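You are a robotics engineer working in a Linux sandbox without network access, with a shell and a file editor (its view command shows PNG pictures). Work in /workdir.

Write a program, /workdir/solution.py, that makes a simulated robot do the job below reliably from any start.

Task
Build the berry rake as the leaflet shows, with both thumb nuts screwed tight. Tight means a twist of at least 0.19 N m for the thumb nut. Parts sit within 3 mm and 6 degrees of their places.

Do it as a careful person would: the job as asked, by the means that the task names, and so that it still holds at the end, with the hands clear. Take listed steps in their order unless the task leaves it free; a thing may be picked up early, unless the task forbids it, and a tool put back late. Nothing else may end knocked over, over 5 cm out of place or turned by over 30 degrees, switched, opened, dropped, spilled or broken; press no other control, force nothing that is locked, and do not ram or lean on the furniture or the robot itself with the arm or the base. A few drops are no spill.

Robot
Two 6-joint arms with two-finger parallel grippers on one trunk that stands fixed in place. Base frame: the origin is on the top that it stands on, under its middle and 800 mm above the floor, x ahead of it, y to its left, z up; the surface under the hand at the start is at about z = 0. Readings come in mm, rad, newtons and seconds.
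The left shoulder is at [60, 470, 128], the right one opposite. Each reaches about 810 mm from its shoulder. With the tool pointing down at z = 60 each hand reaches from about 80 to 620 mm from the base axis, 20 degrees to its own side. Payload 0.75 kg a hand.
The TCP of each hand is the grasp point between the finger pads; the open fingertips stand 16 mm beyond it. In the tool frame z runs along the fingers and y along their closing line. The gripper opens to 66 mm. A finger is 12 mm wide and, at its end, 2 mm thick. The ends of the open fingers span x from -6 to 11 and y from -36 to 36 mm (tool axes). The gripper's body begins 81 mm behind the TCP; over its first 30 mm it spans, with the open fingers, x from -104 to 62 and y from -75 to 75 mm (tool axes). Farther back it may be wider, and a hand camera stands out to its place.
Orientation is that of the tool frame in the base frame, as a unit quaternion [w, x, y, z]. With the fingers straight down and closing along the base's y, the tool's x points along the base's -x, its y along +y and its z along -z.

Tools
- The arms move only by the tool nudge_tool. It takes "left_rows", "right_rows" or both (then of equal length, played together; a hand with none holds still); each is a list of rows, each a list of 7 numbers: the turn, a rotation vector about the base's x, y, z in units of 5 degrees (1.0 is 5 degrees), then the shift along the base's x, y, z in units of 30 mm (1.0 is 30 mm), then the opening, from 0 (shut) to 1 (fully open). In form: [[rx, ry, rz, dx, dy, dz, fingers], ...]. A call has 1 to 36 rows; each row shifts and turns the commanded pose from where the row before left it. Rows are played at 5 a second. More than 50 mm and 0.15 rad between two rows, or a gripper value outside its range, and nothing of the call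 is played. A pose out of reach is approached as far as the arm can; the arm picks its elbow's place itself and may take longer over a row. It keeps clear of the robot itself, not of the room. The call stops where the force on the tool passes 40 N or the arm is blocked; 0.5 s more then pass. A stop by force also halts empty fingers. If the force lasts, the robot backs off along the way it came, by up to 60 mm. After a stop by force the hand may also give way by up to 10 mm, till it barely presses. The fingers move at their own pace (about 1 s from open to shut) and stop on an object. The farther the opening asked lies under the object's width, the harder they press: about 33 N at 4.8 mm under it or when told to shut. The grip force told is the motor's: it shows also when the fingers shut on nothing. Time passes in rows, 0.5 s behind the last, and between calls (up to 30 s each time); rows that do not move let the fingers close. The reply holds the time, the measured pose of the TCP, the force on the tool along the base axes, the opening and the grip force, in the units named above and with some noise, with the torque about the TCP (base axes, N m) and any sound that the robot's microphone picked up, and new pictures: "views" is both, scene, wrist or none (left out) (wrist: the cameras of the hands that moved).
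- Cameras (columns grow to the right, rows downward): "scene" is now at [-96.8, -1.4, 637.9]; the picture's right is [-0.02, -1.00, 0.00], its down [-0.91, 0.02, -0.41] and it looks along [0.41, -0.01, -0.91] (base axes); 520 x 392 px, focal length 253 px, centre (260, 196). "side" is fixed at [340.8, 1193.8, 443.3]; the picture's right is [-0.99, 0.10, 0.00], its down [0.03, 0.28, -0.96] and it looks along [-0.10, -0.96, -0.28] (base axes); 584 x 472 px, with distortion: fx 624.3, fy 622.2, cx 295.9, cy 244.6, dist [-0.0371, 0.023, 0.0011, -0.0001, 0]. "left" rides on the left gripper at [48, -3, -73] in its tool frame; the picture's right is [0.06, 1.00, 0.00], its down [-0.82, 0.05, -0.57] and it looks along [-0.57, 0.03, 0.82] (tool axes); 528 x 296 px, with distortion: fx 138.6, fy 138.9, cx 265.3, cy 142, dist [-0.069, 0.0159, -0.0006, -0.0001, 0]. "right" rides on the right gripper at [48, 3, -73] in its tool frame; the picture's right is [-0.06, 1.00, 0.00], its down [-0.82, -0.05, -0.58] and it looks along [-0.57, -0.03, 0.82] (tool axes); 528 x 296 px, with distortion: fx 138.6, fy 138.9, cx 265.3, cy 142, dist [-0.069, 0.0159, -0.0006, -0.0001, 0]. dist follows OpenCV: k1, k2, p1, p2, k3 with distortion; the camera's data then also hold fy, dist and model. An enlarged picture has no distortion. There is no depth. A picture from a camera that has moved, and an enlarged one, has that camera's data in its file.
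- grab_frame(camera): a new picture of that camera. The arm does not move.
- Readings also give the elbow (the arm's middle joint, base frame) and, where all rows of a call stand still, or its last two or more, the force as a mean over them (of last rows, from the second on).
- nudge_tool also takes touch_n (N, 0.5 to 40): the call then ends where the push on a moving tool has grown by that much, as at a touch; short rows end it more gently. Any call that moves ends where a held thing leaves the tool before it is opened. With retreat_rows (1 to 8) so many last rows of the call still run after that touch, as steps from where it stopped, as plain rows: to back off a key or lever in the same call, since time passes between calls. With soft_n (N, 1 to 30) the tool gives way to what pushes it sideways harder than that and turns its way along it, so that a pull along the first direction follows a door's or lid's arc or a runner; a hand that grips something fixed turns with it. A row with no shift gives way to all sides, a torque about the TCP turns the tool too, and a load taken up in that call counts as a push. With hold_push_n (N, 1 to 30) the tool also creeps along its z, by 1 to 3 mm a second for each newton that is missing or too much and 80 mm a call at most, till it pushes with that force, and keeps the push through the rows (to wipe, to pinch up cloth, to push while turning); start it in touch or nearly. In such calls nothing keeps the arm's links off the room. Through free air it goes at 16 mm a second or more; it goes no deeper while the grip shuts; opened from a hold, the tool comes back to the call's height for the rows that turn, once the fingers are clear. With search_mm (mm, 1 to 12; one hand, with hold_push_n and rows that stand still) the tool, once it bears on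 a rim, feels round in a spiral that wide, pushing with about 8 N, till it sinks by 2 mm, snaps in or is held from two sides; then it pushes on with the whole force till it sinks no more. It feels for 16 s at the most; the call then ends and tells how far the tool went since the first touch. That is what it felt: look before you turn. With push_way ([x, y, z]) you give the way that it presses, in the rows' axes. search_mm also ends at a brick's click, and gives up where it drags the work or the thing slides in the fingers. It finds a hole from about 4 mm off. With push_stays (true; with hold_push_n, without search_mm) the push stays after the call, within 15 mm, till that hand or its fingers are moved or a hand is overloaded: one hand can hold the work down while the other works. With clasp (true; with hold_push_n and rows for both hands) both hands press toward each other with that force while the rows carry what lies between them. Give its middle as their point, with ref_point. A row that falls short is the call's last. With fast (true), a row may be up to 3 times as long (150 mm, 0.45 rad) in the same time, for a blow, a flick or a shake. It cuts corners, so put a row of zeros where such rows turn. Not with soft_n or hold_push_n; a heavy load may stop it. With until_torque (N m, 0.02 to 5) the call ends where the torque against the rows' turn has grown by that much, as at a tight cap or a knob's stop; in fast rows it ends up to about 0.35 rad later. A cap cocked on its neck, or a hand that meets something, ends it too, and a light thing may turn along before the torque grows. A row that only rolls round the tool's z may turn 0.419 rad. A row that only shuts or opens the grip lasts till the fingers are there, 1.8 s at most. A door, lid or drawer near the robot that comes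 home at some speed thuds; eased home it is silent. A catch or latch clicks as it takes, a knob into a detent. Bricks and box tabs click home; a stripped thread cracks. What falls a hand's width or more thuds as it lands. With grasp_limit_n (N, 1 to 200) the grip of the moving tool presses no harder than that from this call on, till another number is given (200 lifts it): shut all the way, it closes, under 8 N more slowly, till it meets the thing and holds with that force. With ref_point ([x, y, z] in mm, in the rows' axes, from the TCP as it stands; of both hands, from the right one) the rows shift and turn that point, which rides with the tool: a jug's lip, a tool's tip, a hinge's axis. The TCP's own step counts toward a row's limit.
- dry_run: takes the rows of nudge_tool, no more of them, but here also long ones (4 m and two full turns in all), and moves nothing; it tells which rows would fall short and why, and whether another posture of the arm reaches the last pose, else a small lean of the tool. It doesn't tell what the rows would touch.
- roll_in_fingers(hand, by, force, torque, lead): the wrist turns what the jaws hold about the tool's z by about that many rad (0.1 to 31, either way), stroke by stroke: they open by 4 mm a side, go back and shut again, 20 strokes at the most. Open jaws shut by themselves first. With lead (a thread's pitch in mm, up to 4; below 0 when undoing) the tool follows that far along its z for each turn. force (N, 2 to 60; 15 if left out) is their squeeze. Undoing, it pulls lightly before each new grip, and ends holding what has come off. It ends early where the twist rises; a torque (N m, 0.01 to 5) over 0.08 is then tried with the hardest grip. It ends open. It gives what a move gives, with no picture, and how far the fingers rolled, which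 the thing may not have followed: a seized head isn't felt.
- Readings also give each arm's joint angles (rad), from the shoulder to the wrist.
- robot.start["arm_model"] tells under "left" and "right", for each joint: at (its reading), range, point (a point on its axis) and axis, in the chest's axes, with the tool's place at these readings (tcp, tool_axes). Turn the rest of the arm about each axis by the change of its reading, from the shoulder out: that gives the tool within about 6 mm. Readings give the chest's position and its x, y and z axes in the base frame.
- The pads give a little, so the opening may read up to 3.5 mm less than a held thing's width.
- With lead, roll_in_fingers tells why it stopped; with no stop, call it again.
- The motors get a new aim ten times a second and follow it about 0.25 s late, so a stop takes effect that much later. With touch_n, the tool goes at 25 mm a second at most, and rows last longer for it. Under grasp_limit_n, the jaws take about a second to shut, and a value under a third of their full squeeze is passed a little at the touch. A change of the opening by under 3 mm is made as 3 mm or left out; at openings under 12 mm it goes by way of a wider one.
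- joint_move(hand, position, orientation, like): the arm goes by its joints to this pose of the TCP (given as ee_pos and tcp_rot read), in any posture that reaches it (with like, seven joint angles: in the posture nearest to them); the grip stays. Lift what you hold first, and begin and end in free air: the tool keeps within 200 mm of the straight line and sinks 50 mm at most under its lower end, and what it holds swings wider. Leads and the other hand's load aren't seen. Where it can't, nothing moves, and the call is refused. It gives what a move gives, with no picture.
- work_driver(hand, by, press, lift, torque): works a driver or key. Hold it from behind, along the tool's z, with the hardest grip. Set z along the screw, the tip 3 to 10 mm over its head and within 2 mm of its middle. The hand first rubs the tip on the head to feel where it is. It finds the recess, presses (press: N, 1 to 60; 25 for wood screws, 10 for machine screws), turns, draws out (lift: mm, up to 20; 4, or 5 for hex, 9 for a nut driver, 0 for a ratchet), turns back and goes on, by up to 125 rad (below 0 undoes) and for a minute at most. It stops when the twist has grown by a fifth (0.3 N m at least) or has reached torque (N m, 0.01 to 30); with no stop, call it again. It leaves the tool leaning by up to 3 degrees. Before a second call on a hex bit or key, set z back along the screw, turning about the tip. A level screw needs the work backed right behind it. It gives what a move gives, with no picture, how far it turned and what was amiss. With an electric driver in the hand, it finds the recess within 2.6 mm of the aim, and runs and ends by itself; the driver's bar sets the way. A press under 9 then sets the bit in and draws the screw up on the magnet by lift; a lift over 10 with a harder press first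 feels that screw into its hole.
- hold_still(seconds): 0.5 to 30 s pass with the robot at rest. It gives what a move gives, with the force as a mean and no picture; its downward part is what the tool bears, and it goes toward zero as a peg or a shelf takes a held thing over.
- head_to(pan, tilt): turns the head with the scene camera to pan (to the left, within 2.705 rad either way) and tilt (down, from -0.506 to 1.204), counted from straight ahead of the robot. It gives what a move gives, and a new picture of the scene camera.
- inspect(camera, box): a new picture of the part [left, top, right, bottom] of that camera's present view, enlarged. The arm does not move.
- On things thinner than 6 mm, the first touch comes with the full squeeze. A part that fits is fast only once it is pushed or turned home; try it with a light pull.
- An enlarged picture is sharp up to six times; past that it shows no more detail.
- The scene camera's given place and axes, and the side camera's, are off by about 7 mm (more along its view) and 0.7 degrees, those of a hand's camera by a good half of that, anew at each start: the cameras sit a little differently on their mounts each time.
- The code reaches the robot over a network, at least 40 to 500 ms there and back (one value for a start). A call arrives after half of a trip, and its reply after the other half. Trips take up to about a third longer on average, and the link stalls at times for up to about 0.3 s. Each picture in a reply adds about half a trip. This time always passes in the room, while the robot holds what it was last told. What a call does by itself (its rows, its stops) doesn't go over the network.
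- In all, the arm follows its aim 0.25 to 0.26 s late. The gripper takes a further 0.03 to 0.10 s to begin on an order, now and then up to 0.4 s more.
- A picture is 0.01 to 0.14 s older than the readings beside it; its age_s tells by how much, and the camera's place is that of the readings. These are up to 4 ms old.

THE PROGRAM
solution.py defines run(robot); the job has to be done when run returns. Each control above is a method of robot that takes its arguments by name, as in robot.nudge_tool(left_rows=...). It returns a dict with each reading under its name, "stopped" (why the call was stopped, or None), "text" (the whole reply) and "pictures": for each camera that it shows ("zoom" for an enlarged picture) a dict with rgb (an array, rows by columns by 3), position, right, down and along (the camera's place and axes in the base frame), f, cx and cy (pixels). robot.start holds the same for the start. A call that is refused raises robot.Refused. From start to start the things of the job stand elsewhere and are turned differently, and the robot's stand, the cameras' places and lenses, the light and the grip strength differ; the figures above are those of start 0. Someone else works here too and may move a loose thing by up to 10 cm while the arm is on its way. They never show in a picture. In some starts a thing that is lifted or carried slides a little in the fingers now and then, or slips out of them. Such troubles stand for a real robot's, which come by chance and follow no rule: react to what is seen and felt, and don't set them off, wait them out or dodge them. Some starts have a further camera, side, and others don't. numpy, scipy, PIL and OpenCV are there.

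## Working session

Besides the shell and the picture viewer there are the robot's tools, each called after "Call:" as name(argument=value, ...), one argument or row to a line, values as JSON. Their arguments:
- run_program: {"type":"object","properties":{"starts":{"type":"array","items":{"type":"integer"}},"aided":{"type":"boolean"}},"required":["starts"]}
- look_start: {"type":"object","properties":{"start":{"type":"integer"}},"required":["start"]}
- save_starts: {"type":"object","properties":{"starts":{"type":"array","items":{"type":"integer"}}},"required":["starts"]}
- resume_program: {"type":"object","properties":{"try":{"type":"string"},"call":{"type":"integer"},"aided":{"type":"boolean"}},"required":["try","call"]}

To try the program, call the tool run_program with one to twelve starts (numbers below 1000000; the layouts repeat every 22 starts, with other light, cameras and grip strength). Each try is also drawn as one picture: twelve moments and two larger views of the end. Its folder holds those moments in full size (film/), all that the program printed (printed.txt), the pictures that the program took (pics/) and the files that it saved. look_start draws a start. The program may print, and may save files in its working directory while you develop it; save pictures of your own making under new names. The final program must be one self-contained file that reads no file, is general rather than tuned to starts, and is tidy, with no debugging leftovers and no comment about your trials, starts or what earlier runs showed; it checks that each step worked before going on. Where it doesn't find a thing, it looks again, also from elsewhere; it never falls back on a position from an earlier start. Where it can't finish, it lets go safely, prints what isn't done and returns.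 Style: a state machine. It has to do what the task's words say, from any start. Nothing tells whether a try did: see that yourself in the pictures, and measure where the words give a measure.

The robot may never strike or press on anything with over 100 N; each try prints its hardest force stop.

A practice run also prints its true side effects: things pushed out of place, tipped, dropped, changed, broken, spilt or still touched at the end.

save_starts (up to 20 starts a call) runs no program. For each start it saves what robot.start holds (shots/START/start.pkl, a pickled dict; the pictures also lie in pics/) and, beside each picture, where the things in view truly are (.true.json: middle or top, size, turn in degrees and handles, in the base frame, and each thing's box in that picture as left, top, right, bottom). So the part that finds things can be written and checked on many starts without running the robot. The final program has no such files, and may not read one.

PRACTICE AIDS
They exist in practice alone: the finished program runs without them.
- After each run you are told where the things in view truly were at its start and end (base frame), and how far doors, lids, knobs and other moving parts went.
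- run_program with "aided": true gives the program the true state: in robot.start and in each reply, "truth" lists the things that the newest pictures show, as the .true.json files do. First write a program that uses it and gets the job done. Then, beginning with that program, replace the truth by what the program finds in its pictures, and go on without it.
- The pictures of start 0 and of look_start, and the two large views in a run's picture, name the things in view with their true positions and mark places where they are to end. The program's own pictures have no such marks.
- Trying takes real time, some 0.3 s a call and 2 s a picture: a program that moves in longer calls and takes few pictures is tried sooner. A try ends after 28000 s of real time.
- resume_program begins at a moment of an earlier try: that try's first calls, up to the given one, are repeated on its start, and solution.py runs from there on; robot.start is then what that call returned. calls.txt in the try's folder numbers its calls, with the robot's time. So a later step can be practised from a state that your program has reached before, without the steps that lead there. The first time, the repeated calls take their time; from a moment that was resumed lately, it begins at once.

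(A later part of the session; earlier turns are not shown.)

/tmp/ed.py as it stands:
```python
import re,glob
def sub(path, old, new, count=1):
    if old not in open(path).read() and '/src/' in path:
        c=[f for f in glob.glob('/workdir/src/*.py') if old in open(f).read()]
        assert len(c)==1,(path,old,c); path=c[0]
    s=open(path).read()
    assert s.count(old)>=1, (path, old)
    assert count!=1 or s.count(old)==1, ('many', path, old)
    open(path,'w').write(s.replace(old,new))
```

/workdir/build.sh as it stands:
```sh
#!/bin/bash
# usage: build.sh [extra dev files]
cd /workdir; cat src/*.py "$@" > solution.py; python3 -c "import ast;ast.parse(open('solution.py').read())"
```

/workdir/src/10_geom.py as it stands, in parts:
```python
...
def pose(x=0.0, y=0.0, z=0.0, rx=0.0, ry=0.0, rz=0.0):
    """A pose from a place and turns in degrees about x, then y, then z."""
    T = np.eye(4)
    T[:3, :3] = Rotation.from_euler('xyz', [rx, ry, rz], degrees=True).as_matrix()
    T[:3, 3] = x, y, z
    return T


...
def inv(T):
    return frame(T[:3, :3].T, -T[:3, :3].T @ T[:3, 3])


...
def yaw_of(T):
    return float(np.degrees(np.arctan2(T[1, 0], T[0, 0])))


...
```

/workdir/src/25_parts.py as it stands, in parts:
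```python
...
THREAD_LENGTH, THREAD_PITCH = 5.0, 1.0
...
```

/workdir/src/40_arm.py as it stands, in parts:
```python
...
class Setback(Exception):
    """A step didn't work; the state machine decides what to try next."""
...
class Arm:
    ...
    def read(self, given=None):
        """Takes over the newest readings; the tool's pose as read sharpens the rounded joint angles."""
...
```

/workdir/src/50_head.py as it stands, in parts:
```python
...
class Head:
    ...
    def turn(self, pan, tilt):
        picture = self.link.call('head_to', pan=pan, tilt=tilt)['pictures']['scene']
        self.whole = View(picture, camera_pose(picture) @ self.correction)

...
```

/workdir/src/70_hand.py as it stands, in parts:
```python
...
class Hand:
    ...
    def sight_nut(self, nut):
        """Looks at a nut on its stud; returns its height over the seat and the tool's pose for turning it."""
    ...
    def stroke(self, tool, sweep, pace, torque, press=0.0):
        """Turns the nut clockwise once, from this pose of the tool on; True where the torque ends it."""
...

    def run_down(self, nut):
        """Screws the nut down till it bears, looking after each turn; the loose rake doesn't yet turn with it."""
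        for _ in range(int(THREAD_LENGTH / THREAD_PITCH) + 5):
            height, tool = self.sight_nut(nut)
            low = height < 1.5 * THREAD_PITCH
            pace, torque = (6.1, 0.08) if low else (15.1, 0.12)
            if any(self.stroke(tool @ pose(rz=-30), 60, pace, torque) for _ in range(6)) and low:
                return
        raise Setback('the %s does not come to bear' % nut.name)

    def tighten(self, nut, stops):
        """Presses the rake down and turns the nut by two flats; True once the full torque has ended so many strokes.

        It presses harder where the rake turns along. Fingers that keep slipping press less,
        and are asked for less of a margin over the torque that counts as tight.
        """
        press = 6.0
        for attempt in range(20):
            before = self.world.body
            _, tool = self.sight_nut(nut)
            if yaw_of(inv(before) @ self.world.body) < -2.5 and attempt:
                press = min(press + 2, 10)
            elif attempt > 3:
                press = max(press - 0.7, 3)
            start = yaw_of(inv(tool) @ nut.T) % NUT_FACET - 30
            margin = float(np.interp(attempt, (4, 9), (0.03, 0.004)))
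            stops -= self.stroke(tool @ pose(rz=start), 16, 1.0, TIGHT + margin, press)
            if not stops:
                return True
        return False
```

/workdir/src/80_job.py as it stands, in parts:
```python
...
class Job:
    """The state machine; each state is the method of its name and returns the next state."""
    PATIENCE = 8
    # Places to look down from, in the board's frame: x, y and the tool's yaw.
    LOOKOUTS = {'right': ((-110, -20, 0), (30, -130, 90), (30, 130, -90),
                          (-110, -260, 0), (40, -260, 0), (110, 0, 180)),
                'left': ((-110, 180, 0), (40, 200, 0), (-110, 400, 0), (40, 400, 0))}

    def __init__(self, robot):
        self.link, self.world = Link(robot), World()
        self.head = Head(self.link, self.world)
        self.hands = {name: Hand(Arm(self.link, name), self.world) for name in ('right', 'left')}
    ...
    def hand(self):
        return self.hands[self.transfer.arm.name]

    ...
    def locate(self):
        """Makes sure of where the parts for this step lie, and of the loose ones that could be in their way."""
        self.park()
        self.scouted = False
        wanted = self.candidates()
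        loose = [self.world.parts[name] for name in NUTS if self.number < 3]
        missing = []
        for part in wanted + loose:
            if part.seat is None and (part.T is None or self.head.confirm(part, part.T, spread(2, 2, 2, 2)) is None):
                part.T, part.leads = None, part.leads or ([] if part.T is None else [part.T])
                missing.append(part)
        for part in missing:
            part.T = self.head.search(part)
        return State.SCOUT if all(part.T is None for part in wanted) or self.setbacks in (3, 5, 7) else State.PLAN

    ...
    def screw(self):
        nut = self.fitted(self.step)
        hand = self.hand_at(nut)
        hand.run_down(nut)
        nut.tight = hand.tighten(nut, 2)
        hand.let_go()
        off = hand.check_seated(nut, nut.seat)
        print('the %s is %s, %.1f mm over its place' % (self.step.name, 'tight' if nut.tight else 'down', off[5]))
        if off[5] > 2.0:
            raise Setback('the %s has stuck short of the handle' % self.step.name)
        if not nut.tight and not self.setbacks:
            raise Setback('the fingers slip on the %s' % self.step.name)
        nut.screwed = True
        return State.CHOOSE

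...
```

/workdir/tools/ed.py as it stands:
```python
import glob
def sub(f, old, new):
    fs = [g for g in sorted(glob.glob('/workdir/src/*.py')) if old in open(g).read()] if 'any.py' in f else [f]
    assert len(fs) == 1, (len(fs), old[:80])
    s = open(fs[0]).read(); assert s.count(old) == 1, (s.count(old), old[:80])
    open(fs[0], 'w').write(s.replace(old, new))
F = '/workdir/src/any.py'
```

```bash
cd /workdir && sed -n 1,135p dev/hooks.py | cut -c1-200; grep -n "== SCREW" runs/039_start{87,94,96,90}/log.txt; ls runs/039_start87/state_* | wc -l
```

```text
# ======== DEV HOOKS
import pickle, sys, time, os
from PIL import Image
_LAST = [0]; _LOG = open('log.txt', 'w'); _N = [0, 0]; _JOB = [None]; _TRUTH = {}
def log(*a):
    j = _JOB[0]
    print('[%d %.0f]' % (_N[0], j.link.readings['clock'] if j else 0), *a, file=_LOG, flush=True)
np.set_printoptions(suppress=True, linewidth=200, precision=2)
def tw(t): return np.r_[np.degrees(t[:3]), t[3:]].round(2)
_print = print
def print(*a, **k):
    if 'file' in k: return _print(*a, **k)
    log('PRINT', *a)
    if str(a[0]).startswith(('not done', 'the rake is')) or LOUD: _print('[%d]' % _N[0], *a)
LOUD = False
_call = Link.call
def call(self, tool, **k):
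    _N[0] += 1
    r = _call(self, tool, **k)
    t = r.get('truth')
    if t:
        _TRUTH['now'] = t if isinstance(t, list) else t['things']
    if r.get('stopped'): log('STOPPED', tool, r['stopped'])
    if tool not in ('nudge_tool', 'inspect', 'head_to', 'grab_frame') or 'ound' in r['text']: log('TEXT', tool, {a: b for a, b in k.items() if 'rows' not in a}, ' / '.join(l for l in r['text'].split('
    return r
Link.call = call
def _overlay(view, group, T, occ, name):
    im = (255 * (view.rgb / 255) ** 0.7).astype(np.uint8); s = 1.5
    im = cv2.resize(im, None, fx=s, fy=s, interpolation=cv2.INTER_CUBIC)
    o = Outline(view, group, T, occ, 900)
    for u, v in o.at(T)[1] if len(o.P) else ():
        cv2.circle(im, (int(((u + .5) * s - .5) * 16), int(((v + .5) * s - .5) * 16)), 12, (0, 255, 0), -1, cv2.LINE_AA, 4)
    Image.fromarray(im).save(name, quality=88)
_search = Fitter.search
def _fsearch(self, *a, **k):
    f = _search(self, *a, **k); who = sys._getframe(1).f_code.co_name
    if who == 'fitted':
        who = sys._getframe(2).f_code.co_name
        if a[0] in (200, 150, 400):
            if f.match > _LAST[0] + 0.02: log('  wide', who, '%.2f' % f.match, tw(twist_between(self.guess, f.T, self.pivot)))
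            return f
    _LAST[0] = f.match; _N[1] += 1
    name = 'f%03d_%s.jpg' % (_N[1], who)
    log('  fit', name, 'match %.2f n %d' % (f.match, f.count), tw(twist_between(self.guess, f.T, self.pivot)))
    _overlay(self.views[0], self.group, f.T, self.occluders, name)
    return f
Fitter.search = _fsearch
_identify = identify
def identify(view, part, point, world, fingers=()):
    f = _identify(view, part, point, world, fingers); _N[1] += 1; name = 'f%03d_identify.jpg' % _N[1]
    if f.T is not None:
        log('  identify', name, part.name, 'match %.2f n %d' % (f.match, f.count), apply(f.T, part.shape.middle), 'yaw %.0f tilt %.0f' % (yaw_of(f.T), tilt_of(f.T)))
        _overlay(view, [(part.shape, np.eye(4))], f.T, [], name)
    return f
_settle = Arm.settle
def settle(self, goal, within, points=((TIP_X, 0, TIP_Z),), *a, **k):
    n = _N[0]; r = _settle(self, goal, within, points, *a, **k)
    if not r or _N[0] - n > 3 or min(within) < 0.8: log('  settle', r, _N[0] - n, (apply(self.tool, points) - apply(goal, points)).round(1).tolist())
    return r
_drive = Arm.drive; _DR = open('drives.pkl', 'wb')
def drive(self, path, chosen=None, *a, **k):
    q0, aim0, s0 = self.q, self.aim, self.slack; r = _drive(self, path, chosen, *a, **k)
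    pickle.dump(dict(arm=self.name, n=_N[0], who=sys._getframe(2).f_code.co_name, q0=q0, q1=self.q, want=path[-1], rows=len(path), chosen=chosen, s0=s0, aim0=aim0, aim1=self.aim, play=self._play(), F=
    return r
Arm.drive = drive
Arm.settle = settle
_move = Arm.move
def move(self, goal, *a, **k):
    before = self.tool; r = _move(self, goal, *a, **k)
    if sys._getframe(1).f_code.co_name in ('sink', 'slot_in', 'let_down'):
        log('    ', sys._getframe(1).f_code.co_name, '%.1f>%.1f' % (before[2, 3] - goal[2, 3], before[2, 3] - self.tool[2, 3]), tw(twist_between(goal, self.tool))[3:5].round(1), 'F', self.force.round(
    return r
Arm.move = move
_grip = Arm.grip
def grip(self, o, **k):
    r = _grip(self, o, **k)
    if sys._getframe(1).f_code.co_name == 'stroke': return r
    log('  grip %.1f -> %.1f force %.0f' % (o, r, self.link.readings[self.name + '_gripper_force'])); return r
Arm.grip = grip
_roll = Arm.roll
def roll(self, angle, *a, **k):
    q = self.q[5]; r = _roll(self, angle, *a, **k)
    if k.get('until_torque', 0) > 0.15 or r: log('  roll %.0f went %.0f' % (angle, np.degrees(self.q[5] - q)), k, 'M', self.link.readings[self.name + '_moment'][2], 'F', self.force, 'open', self.openi
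    return r
Arm.roll = roll
def _nuts():
    t = _TRUTH.get('now', []); b = [x for x in t if x['name'] == 'rake body']
    return b and [int(wrap(x['yaw'] - b[0]['yaw'])) for x in sorted(t, key=lambda x: x['centre'][1]) if x['name'] == 'thumb nut' and x['centre'][2] > 90]
_cs = Hand.check_seated
def check_seated(self, part, seat):
    r = _cs(self, part, seat)
    if sys._getframe(1).f_code.co_name != 'sight_nut': log('  off', part.name, tw(np.kron(np.eye(2), self.world.body[:3, :3].T) @ r), _nuts())
    return r
Hand.check_seated = check_seated
_sh = Hand.sight_held
def sight_held(self, *a, **k):
    before = self.arm.in_hand; r = _sh(self, *a, **k); t = tw(twist_between(before, self.arm.in_hand, np.array([TIP_X, 0, TIP_Z - 4])))
    if sys._getframe(1).f_code.co_name in ('fit_on', 'slot_in'): log('  heights', self.heights_over(sys._getframe(1).f_locals['seat']).round(1))
    if np.abs(t[:3]).max() > 4 or np.abs(t[3:]).max() > 2.5: log('PRINT slid', self.arm.held.name, t.round(0))
    return r
Hand.sight_held = sight_held
_ci = Hand.sight_nut
def sight_nut(self, nut):
    T = self.arm.tool; h = _ci(self, nut); log('  nut in tool', apply(inv(T), nut.middle()).round(1), 'h %.1f' % h[0], 'yaw %.0f' % (yaw_of(inv(self.world.body) @ nut.T) % 30), _nuts(), [a % 30 for a 
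Hand.sight_nut = sight_nut
_rl = Arm.relax
def relax(self, bias):
    T = self.tool; b = self.bias(); _rl(self, bias); who = sys._getframe(1).f_code.co_name
    log('  relax', who, 'push', (self.chain(self.q)[1][3:] @ (b - bias)).round(1), 'moved', (self.tool - T)[:3, 3].round(1), 'F', self.force.round(0))
Arm.relax = relax
_mb = World.move_body
def move_body(self, T):
    _mb(self, T); log('  body', T[:3, 3].round(1), 'yaw %.1f tilt %.1f' % (yaw_of(T), tilt_of(T)))
World.move_body = move_body
def _dump(job, name):
    w = job.world
    d = dict(n=_N[0], state=name, number=job.number, board=w.board, body=w.body, corr=job.head.correction, whole=job.head.whole,
             parts={k: (p.T, p.seat, p.screwed) for k, p in w.parts.items()}, start={k: v for k, v in job.link.robot.start.items() if k != 'truth'}, hands={})
    d['whole'] = None if d['whole'] is None else dict(vars(d['whole']))
    d['start']['pictures'] = {k: v for k, v in d['start']['pictures'].items() if k in ('left', 'right')}
    for k, h in job.hands.items():
        a = h.arm
        d['hands'][k] = dict(error=a.error, covariance=a.covariance, slack=a.slack, order=a.order, aim=a.aim, in_hand=a.in_hand, held=a.held and a.held.name, pinch=h.pinch and tuple(h.pinch), q=a.q)
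    t = job.transfer
    d['transfer'] = t and (t.cost, t.part.name, t.arm.name, tuple(t.pinch), t.start, t.goal, t.seat)
    pickle.dump(d, open('state_%d.pkl' % _N[0], 'wb'))
def restore(robot, path):
    d = pickle.load(open(path, 'rb')); now = robot.start
    class R:
        start = d['start']; Refused = robot.Refused
        def __getattr__(s, n): return getattr(robot, n)
    job = Job(R()); _JOB[0] = job; w = job.world; _N[0] = d['n']
    job.link.readings = now if 'left_ee_pos' in now else job.link.call('hold_still', seconds=0.5)
runs/039_start87/log.txt:365:[489 751] == SCREW 
runs/039_start87/log.txt:523:[809 1293] == SCREW 
runs/039_start94/log.txt:386:[559 633] == SCREW 
runs/039_start94/log.txt:517:[837 989] == SCREW 
runs/039_start94/log.txt:557:[973 1165] == SCREW 
runs/039_start96/log.txt:331:[481 585] == SCREW 
runs/039_start96/log.txt:466:[758 960] == SCREW 
runs/039_start90/log.txt:370:[502 600] == SCREW 
runs/039_start90/log.txt:507:[787 1008] == SCREW 
42
```

```bash
cd /workdir && sed -n 135,200p dev/hooks.py | cut -c1-220; cat tools/nt.py | head -20; python3 tools/nt.py 039 | cut -c1-330
```

```text
    job.link.readings = now if 'left_ee_pos' in now else job.link.call('hold_still', seconds=0.5)
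    job.number, w.board, w.body, job.head.correction = d['number'], d['board'], d['body'], d['corr']
    job.head.whole = View.__new__(View); vars(job.head.whole).update(d['whole'])
    for k, v in d['parts'].items(): w.parts[k].T, w.parts[k].seat, w.parts[k].screwed = v; w.parts[k].tight = v[2]
    for k, v in d['hands'].items():
        h = job.hands[k]; a = h.arm
        a.error, a.covariance, a.slack, a.order, a.aim, a.in_hand = (v[x] for x in ('error', 'covariance', 'slack', 'order', 'aim', 'in_hand'))
        h.calibrated = True; a.held = v['held'] and w.parts[v['held']]; h.pinch = v['pinch'] and Pinch(*v['pinch']); a.read()
    t = d['transfer']
    job.transfer = t and Transfer(t[0], w.parts[t[1]], job.hands[t[2]].arm, Pinch(*t[3]), *t[4:])
    return job, State[d['state'].upper()]
for _s in State:
    if _s is not State.END:
        def _wrap(name, f):
            def g(self):
                _JOB[0] = self
                t = self.transfer
                log('==', name.upper(), '' if name not in ('pick',) else '%s %s cost %.1f lean %.0f yaw %.0f ->' % (t.part.name, t.arm.name, t.cost, np.degrees(np.arccos(-t.pinch.tool[2, 2])), yaw_of(t.start @ t.pinch.to
                if name in ('locate', 'pick', 'fit', 'screw', 'recover', 'set_down', 'verify', 'finish', 'retighten', 'regrip', 'hand_over'): _dump(self, name)
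                return f(self)
            return g
        setattr(Job, _s.name.lower(), _wrap(_s.name.lower(), getattr(Job, _s.name.lower())))
_owu = other_way_round
def other_way_round(*a):
    r = _owu(*a); log('  other way up %.2f' % r); return r
_mp = Planner.take_over
def _take_over(self, part, giver, held, seat):
    r = _mp(self, part, giver, held, seat)
    if sys._getframe(1).f_code.co_name == 'hand_over': log('  take over', r and (r.arm.name, round(r.cost, 1), r.start[:3, 3].round(0), apply(r.pinch.tool, (TIP_X, 0, TIP_Z)).round(0), r.pinch.tool[:3, 2].round(2), giver
    return r
Planner.take_over = _take_over
_call2 = Link.call
def call2(self, tool, **k):
    r = _call2(self, tool, **k)
    if 'out of reach' in r['text']: log('PRINT OOR', r['text'][r['text'].index('out of reach'):][:170].split('\n')[0][48:])
    return r
Link.call = call2
_spills = spills
def spills(view, part, T, world):
    r = _spills(view, part, T, world)
    if r: log('  spills', part.name, apply(T, part.shape.middle).round(0), 'tilt %.0f' % tilt_of(T))
    return r
import re,sys,glob
for d in sorted(glob.glob('/workdir/runs/'+sys.argv[1]+'*')):
    out=[];on=False
    for l in open(d+'/log.txt'):
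        if '== SCREW' in l or '== RETI' in l: out.append('\n  '+l.split()[0][1:]+l.split()[3][:2]); on=False
        m=re.search(r'nut in tool.* h (\S+) yaw (\d+) (\[.*?\])',l)
        if m and on: out.append('y'+m[2]+(m[3] if m[3]!='[]' else ''))
        m=re.search(r"roll (\d+) went (\S+) .*torque': (\S+)\} M (\S+) .*open (\S+) z \S+ (\w+)",l)
        if m: on=True; out.append('(%s%s %s %s)'%('R' if m[1]=='60' else '', abs(int(m[2])) if m[6]=='True' else '', m[4].replace('0.','.'),m[5][-3:]) if m[6]=='True' or len(sys.argv)>2 else '-')
    g=re.search(r'force ([1-9]\d)',open(d+'/log.txt').read())
    print(d.split('/')[-1], g and g[1], ' '.join(out))
039_start85 33 
  409SC (R55 -.07 4.4) y7 - y22 - y7 (13 -.2 4.4) y29 (3 -.01 4.1) 
  690SC (R40 -.2 4.8) y7 (12 -.14 4.4) y27 (2 -.05 4.4) 
  876RE (6 -.01 4.4)
039_start86 33 
  396SC (R11 -.15 4.8) y6 - y21 - y7 - y25 (3 -.01 4.3) y25 (3 .02 4.1) 
  695SC (R12 -.24 4.5) y23 (12 -.05 4.1) y13 - y2 (2 -.27 4.5) 
  905RE (2 -.16 4.5)
039_start87 33 
  489SC (R59 .06 4.8) y22 - y6 - y21 (15 .02 4.1) y7 - y27 - y20 (4 .05 4.1) 
  809SC (R36 -.23 4.8) y23 - y11 (4 -.05 4.1) y9 (10 -.12 4.5) 
  1020RE (6 .01 4.1)
039_start88 34 
  486SC (R15 -.18 4.1) y16 - y2 - y19 - y7 - y26 (5 -.23 4.1) y23 (6 -.11 4.3) 
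  759SC (R12 -.1 4.4) y23 (10 -.07 4.1) y13 (2 -.11 4.1) 
  1049RE (5 -.08 4.3)
039_start89 30 
  484SC (R59 -.1 4.4) y6 - y23 - y9 - y29 - y24 (5 .03 4.3) y22 (2 .0 4.3) 
  776SC (R14 -.18 4.8) y23 (11 -.12 4.4) y14 - y8 - y5 (5 -.04 4.4) 
  991RE (5 -.06 4.3)
039_start90 33 
  502SC (R22 -.15 4.2) y9 - y25 - y11 (5 -.01 4.2) y7 (5 -.1 4.5) 
  787SC (R12 -.15 4.5) y25 (12 -.2 4.2) y16 (6 -.19 4.2) 
  994RE (10 -.07 4.2)
039_start91 20 
  569SC (R19 -.1 4.6) y8 - y24 - y12 - y4 (8 .02 4.6) y1 (6 -.17 4.6) 
  846SC (R31 -.18 4.4) y27 - y17 - y13 (4 -.01 4.4) y11 (2 -.14 4.6) 
  1108RE - y26 - y24 - y21 - y18 (6 -.15 4.6)
039_start92 33 
  515SC (R14 -.15 4.8) y5 - y21 - y6 (7 -.12 4.1) y1 - y20 (3 -.02 4.4) 
  802SC (R20 -.24 4.8) y28 - y14 (3 -.3 4.1) y12 (2 -.16 4.4) 
  1079RE (2 -.03 4.1)
039_start93 33 
  400SC (R14 -.13 4.6) y8 - y23 - y7 (7 -.15 4.3) y2 (2 -.02 4.3) 
  681SC (R19 -.19 4.9) y28 - y14 (2 -.03 4.3) y12 (1 -.26 4.3) 
  879RE (4 -.05 4.3)
039_start94 22 
  559SC (R5 -.23 4.5) y0 - y18 - y6 - y30 - y26 (7 .0 4.5) y24 (5 -.02 4.5) 
  837SC 
  973SC (R58 -.21 4.5) y17 (6 -.1 4.5) y14 (7 -.1 4.5) 
  1088RE (5 -.03 4.5)
039_start95 28 
  440SC (R30 -.17 4.4) y1 - y19 - y6 - y25 (6 -.02 4.6) y24 (6 -.04 4.6) 
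  744SC (R10 -.13 4.4) y22 - y11 (7 -.08 4.6) y8 (5 -.13 4.4) 
  955RE - y19 (4 -.04 4.4)
039_start96 33 
  481SC (R57 -.12 4.8) y13 - y29 - y13 (12 -.13 4.3) y3 (4 -.24 4.3) 
  758SC (R15 -.11 4.3) y25 (12 -.18 4.3) y14 (7 -.03 4.3) 
  947RE (11 .01 4.2)
```

```bash
cd /workdir && ls dev tools; grep -ln "restore(" dev/* tools/*; cat dev/res*.py | grep -n "restore" ; cat tools/res*.sh 2>/dev/null
```

```text
dev:
ba.py
dr.py
dr2.py
drop.py
dv.py
e1.py
e2.py
e3.py
e4.py
e5.py
flip1.py
flip2.py
flip3.py
hooks.py
lag.py
lib0.py
models_param.py
off.py
pl.py
resc.py
resc2.py
self1.py
self2.py
self3.py
sp.py
sp2.py
t_ident.py
t_plan.py
x.py
x1.py
x2.py
x3.py

tools:
ed.py
gs.sh
lg.sh
matches.py
mont.py
mt.py
nt.py
nuts.py
rd.py
slides.py
sm.sh
unused.py
yw.py
dev/drop.py
dev/hooks.py
dev/off.py
dev/x1.py
dev/x2.py
dev/x3.py
```

```bash
cd /workdir && tail -22 dev/drop.py | cut -c1-200; cat dev/x3.py | cut -c1-200 | head -30
```

```text
Job.choose = choose
_onward = Job.onward
def onward(self):
    part, arm = self.transfer.part, self.hand.arm
    if DROPS.get(part.name) and self.transfer.goal is not None:
        DROPS[part.name] -= 1
        up = RNG.uniform(5, 55); a = RNG.uniform(0, 6.28); d = RNG.uniform(2, 12); tilt = RNG.normal(size=3) * (10, 10, 7)
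        self.hand.rise(up, 15.0)
        goal = within_reach(arm, twisted(arm.tool, np.r_[np.radians(tilt), d * np.cos(a), d * np.sin(a), 0], arm.tool[:3, 3]))
        if goal is not None: arm.move(goal, 15.0)
        log('PRINT DROP', part.name, 'h %.0f' % self.hand.lowest(arm.tool), tilt.round(0))
        arm.grip(arm.opening + 22); arm.send([], rest=4); arm.grip(0)
        self.hand.check_hold()
    return _onward(self)
Job.onward = onward
def run(robot):
    global RNG
    RNG = np.random.default_rng(int(abs(robot.start.get('left_ee_pos', [1])[0]) * 10))
    if RESUME:
        job, state = restore(robot, RESUME)
        return job.run(state)
    Job(robot).run()

def run(robot):
    job, _ = restore(robot, '/workdir/runs/027_start65/state_436.pkl')
    hand = job.hands['right']; arm = hand.arm; nut = job.fitted(job.step)
    arm.aim, arm.slack, arm.order = arm.chain(arm.q)[0], np.zeros(6), 0
    arm.grip(hand.ROUND_NUT)
    _print(hand.tighten(nut, 9))
```

```bash
cd /workdir && python3 - <<'E'
exec(open('/workdir/tools/ed.py').read())
s=open('src/70_hand.py').read()
a=s.index("    def run_down(self, nut):"); b=s.index("    def tighten(self, nut, stops):")
s=s[:a]+'''    def run_down(self, nut):
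        """Screws the nut down till about one turn is left, looking after each turn."""
        for _ in range(int(THREAD_LENGTH / THREAD_PITCH) + 4):
            height, tool = self.sight_nut(nut)
            if height < 1.5 * THREAD_PITCH:
                return
            for _ in range(6):
                if self.stroke(tool @ pose(rz=-30), 60, 15.1, 0.12):
                    break
        raise Setback('the %s does not run down' % nut.name)

    def snug(self, nut):
        """Holds the loose rake down lightly and turns the nut on, till the torque rises or the rake turns along."""
        for attempt in range(18):
            before = self.world.body
            _, tool = self.sight_nut(nut)
            if attempt and self.turned_along(before) or self.stroke(tool @ pose(rz=-30), 60, 6.1, 0.08, 3.0):
                return
        raise Setback('the %s does not come to bear' % nut.name)

    def turned_along(self, before):
        """Whether the rake has gone round with the nut since it stood at this pose."""
        return yaw_of(inv(before) @ self.world.body) < -2.5

'''+s[b:]
open('src/70_hand.py','w').write(s)
sub(F,"            if yaw_of(inv(before) @ self.world.body) < -2.5 and attempt:","            if attempt and self.turned_along(before):")
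sub(F,"        hand.run_down(nut)\n","        hand.run_down(nut)\n        hand.snug(nut)\n")
sub(F,"    PATIENCE = 8\n","    PATIENCE = 11               # setbacks that one step may meet with\n")
sub(F,"self.setbacks in (3, 5, 7)","self.setbacks in (3, 5, 7, 9)")
E
sed -i "s/if k.get('until_torque', 0) > 0.15 or r:/if k.get('until_torque', 0) not in (0, 0.12) or r:/" dev/hooks.py
./build.sh dev/hooks.py; awk 'length>120{print FILENAME":"FNR": "$0}' src/*.py
```

```text
(no output)
```

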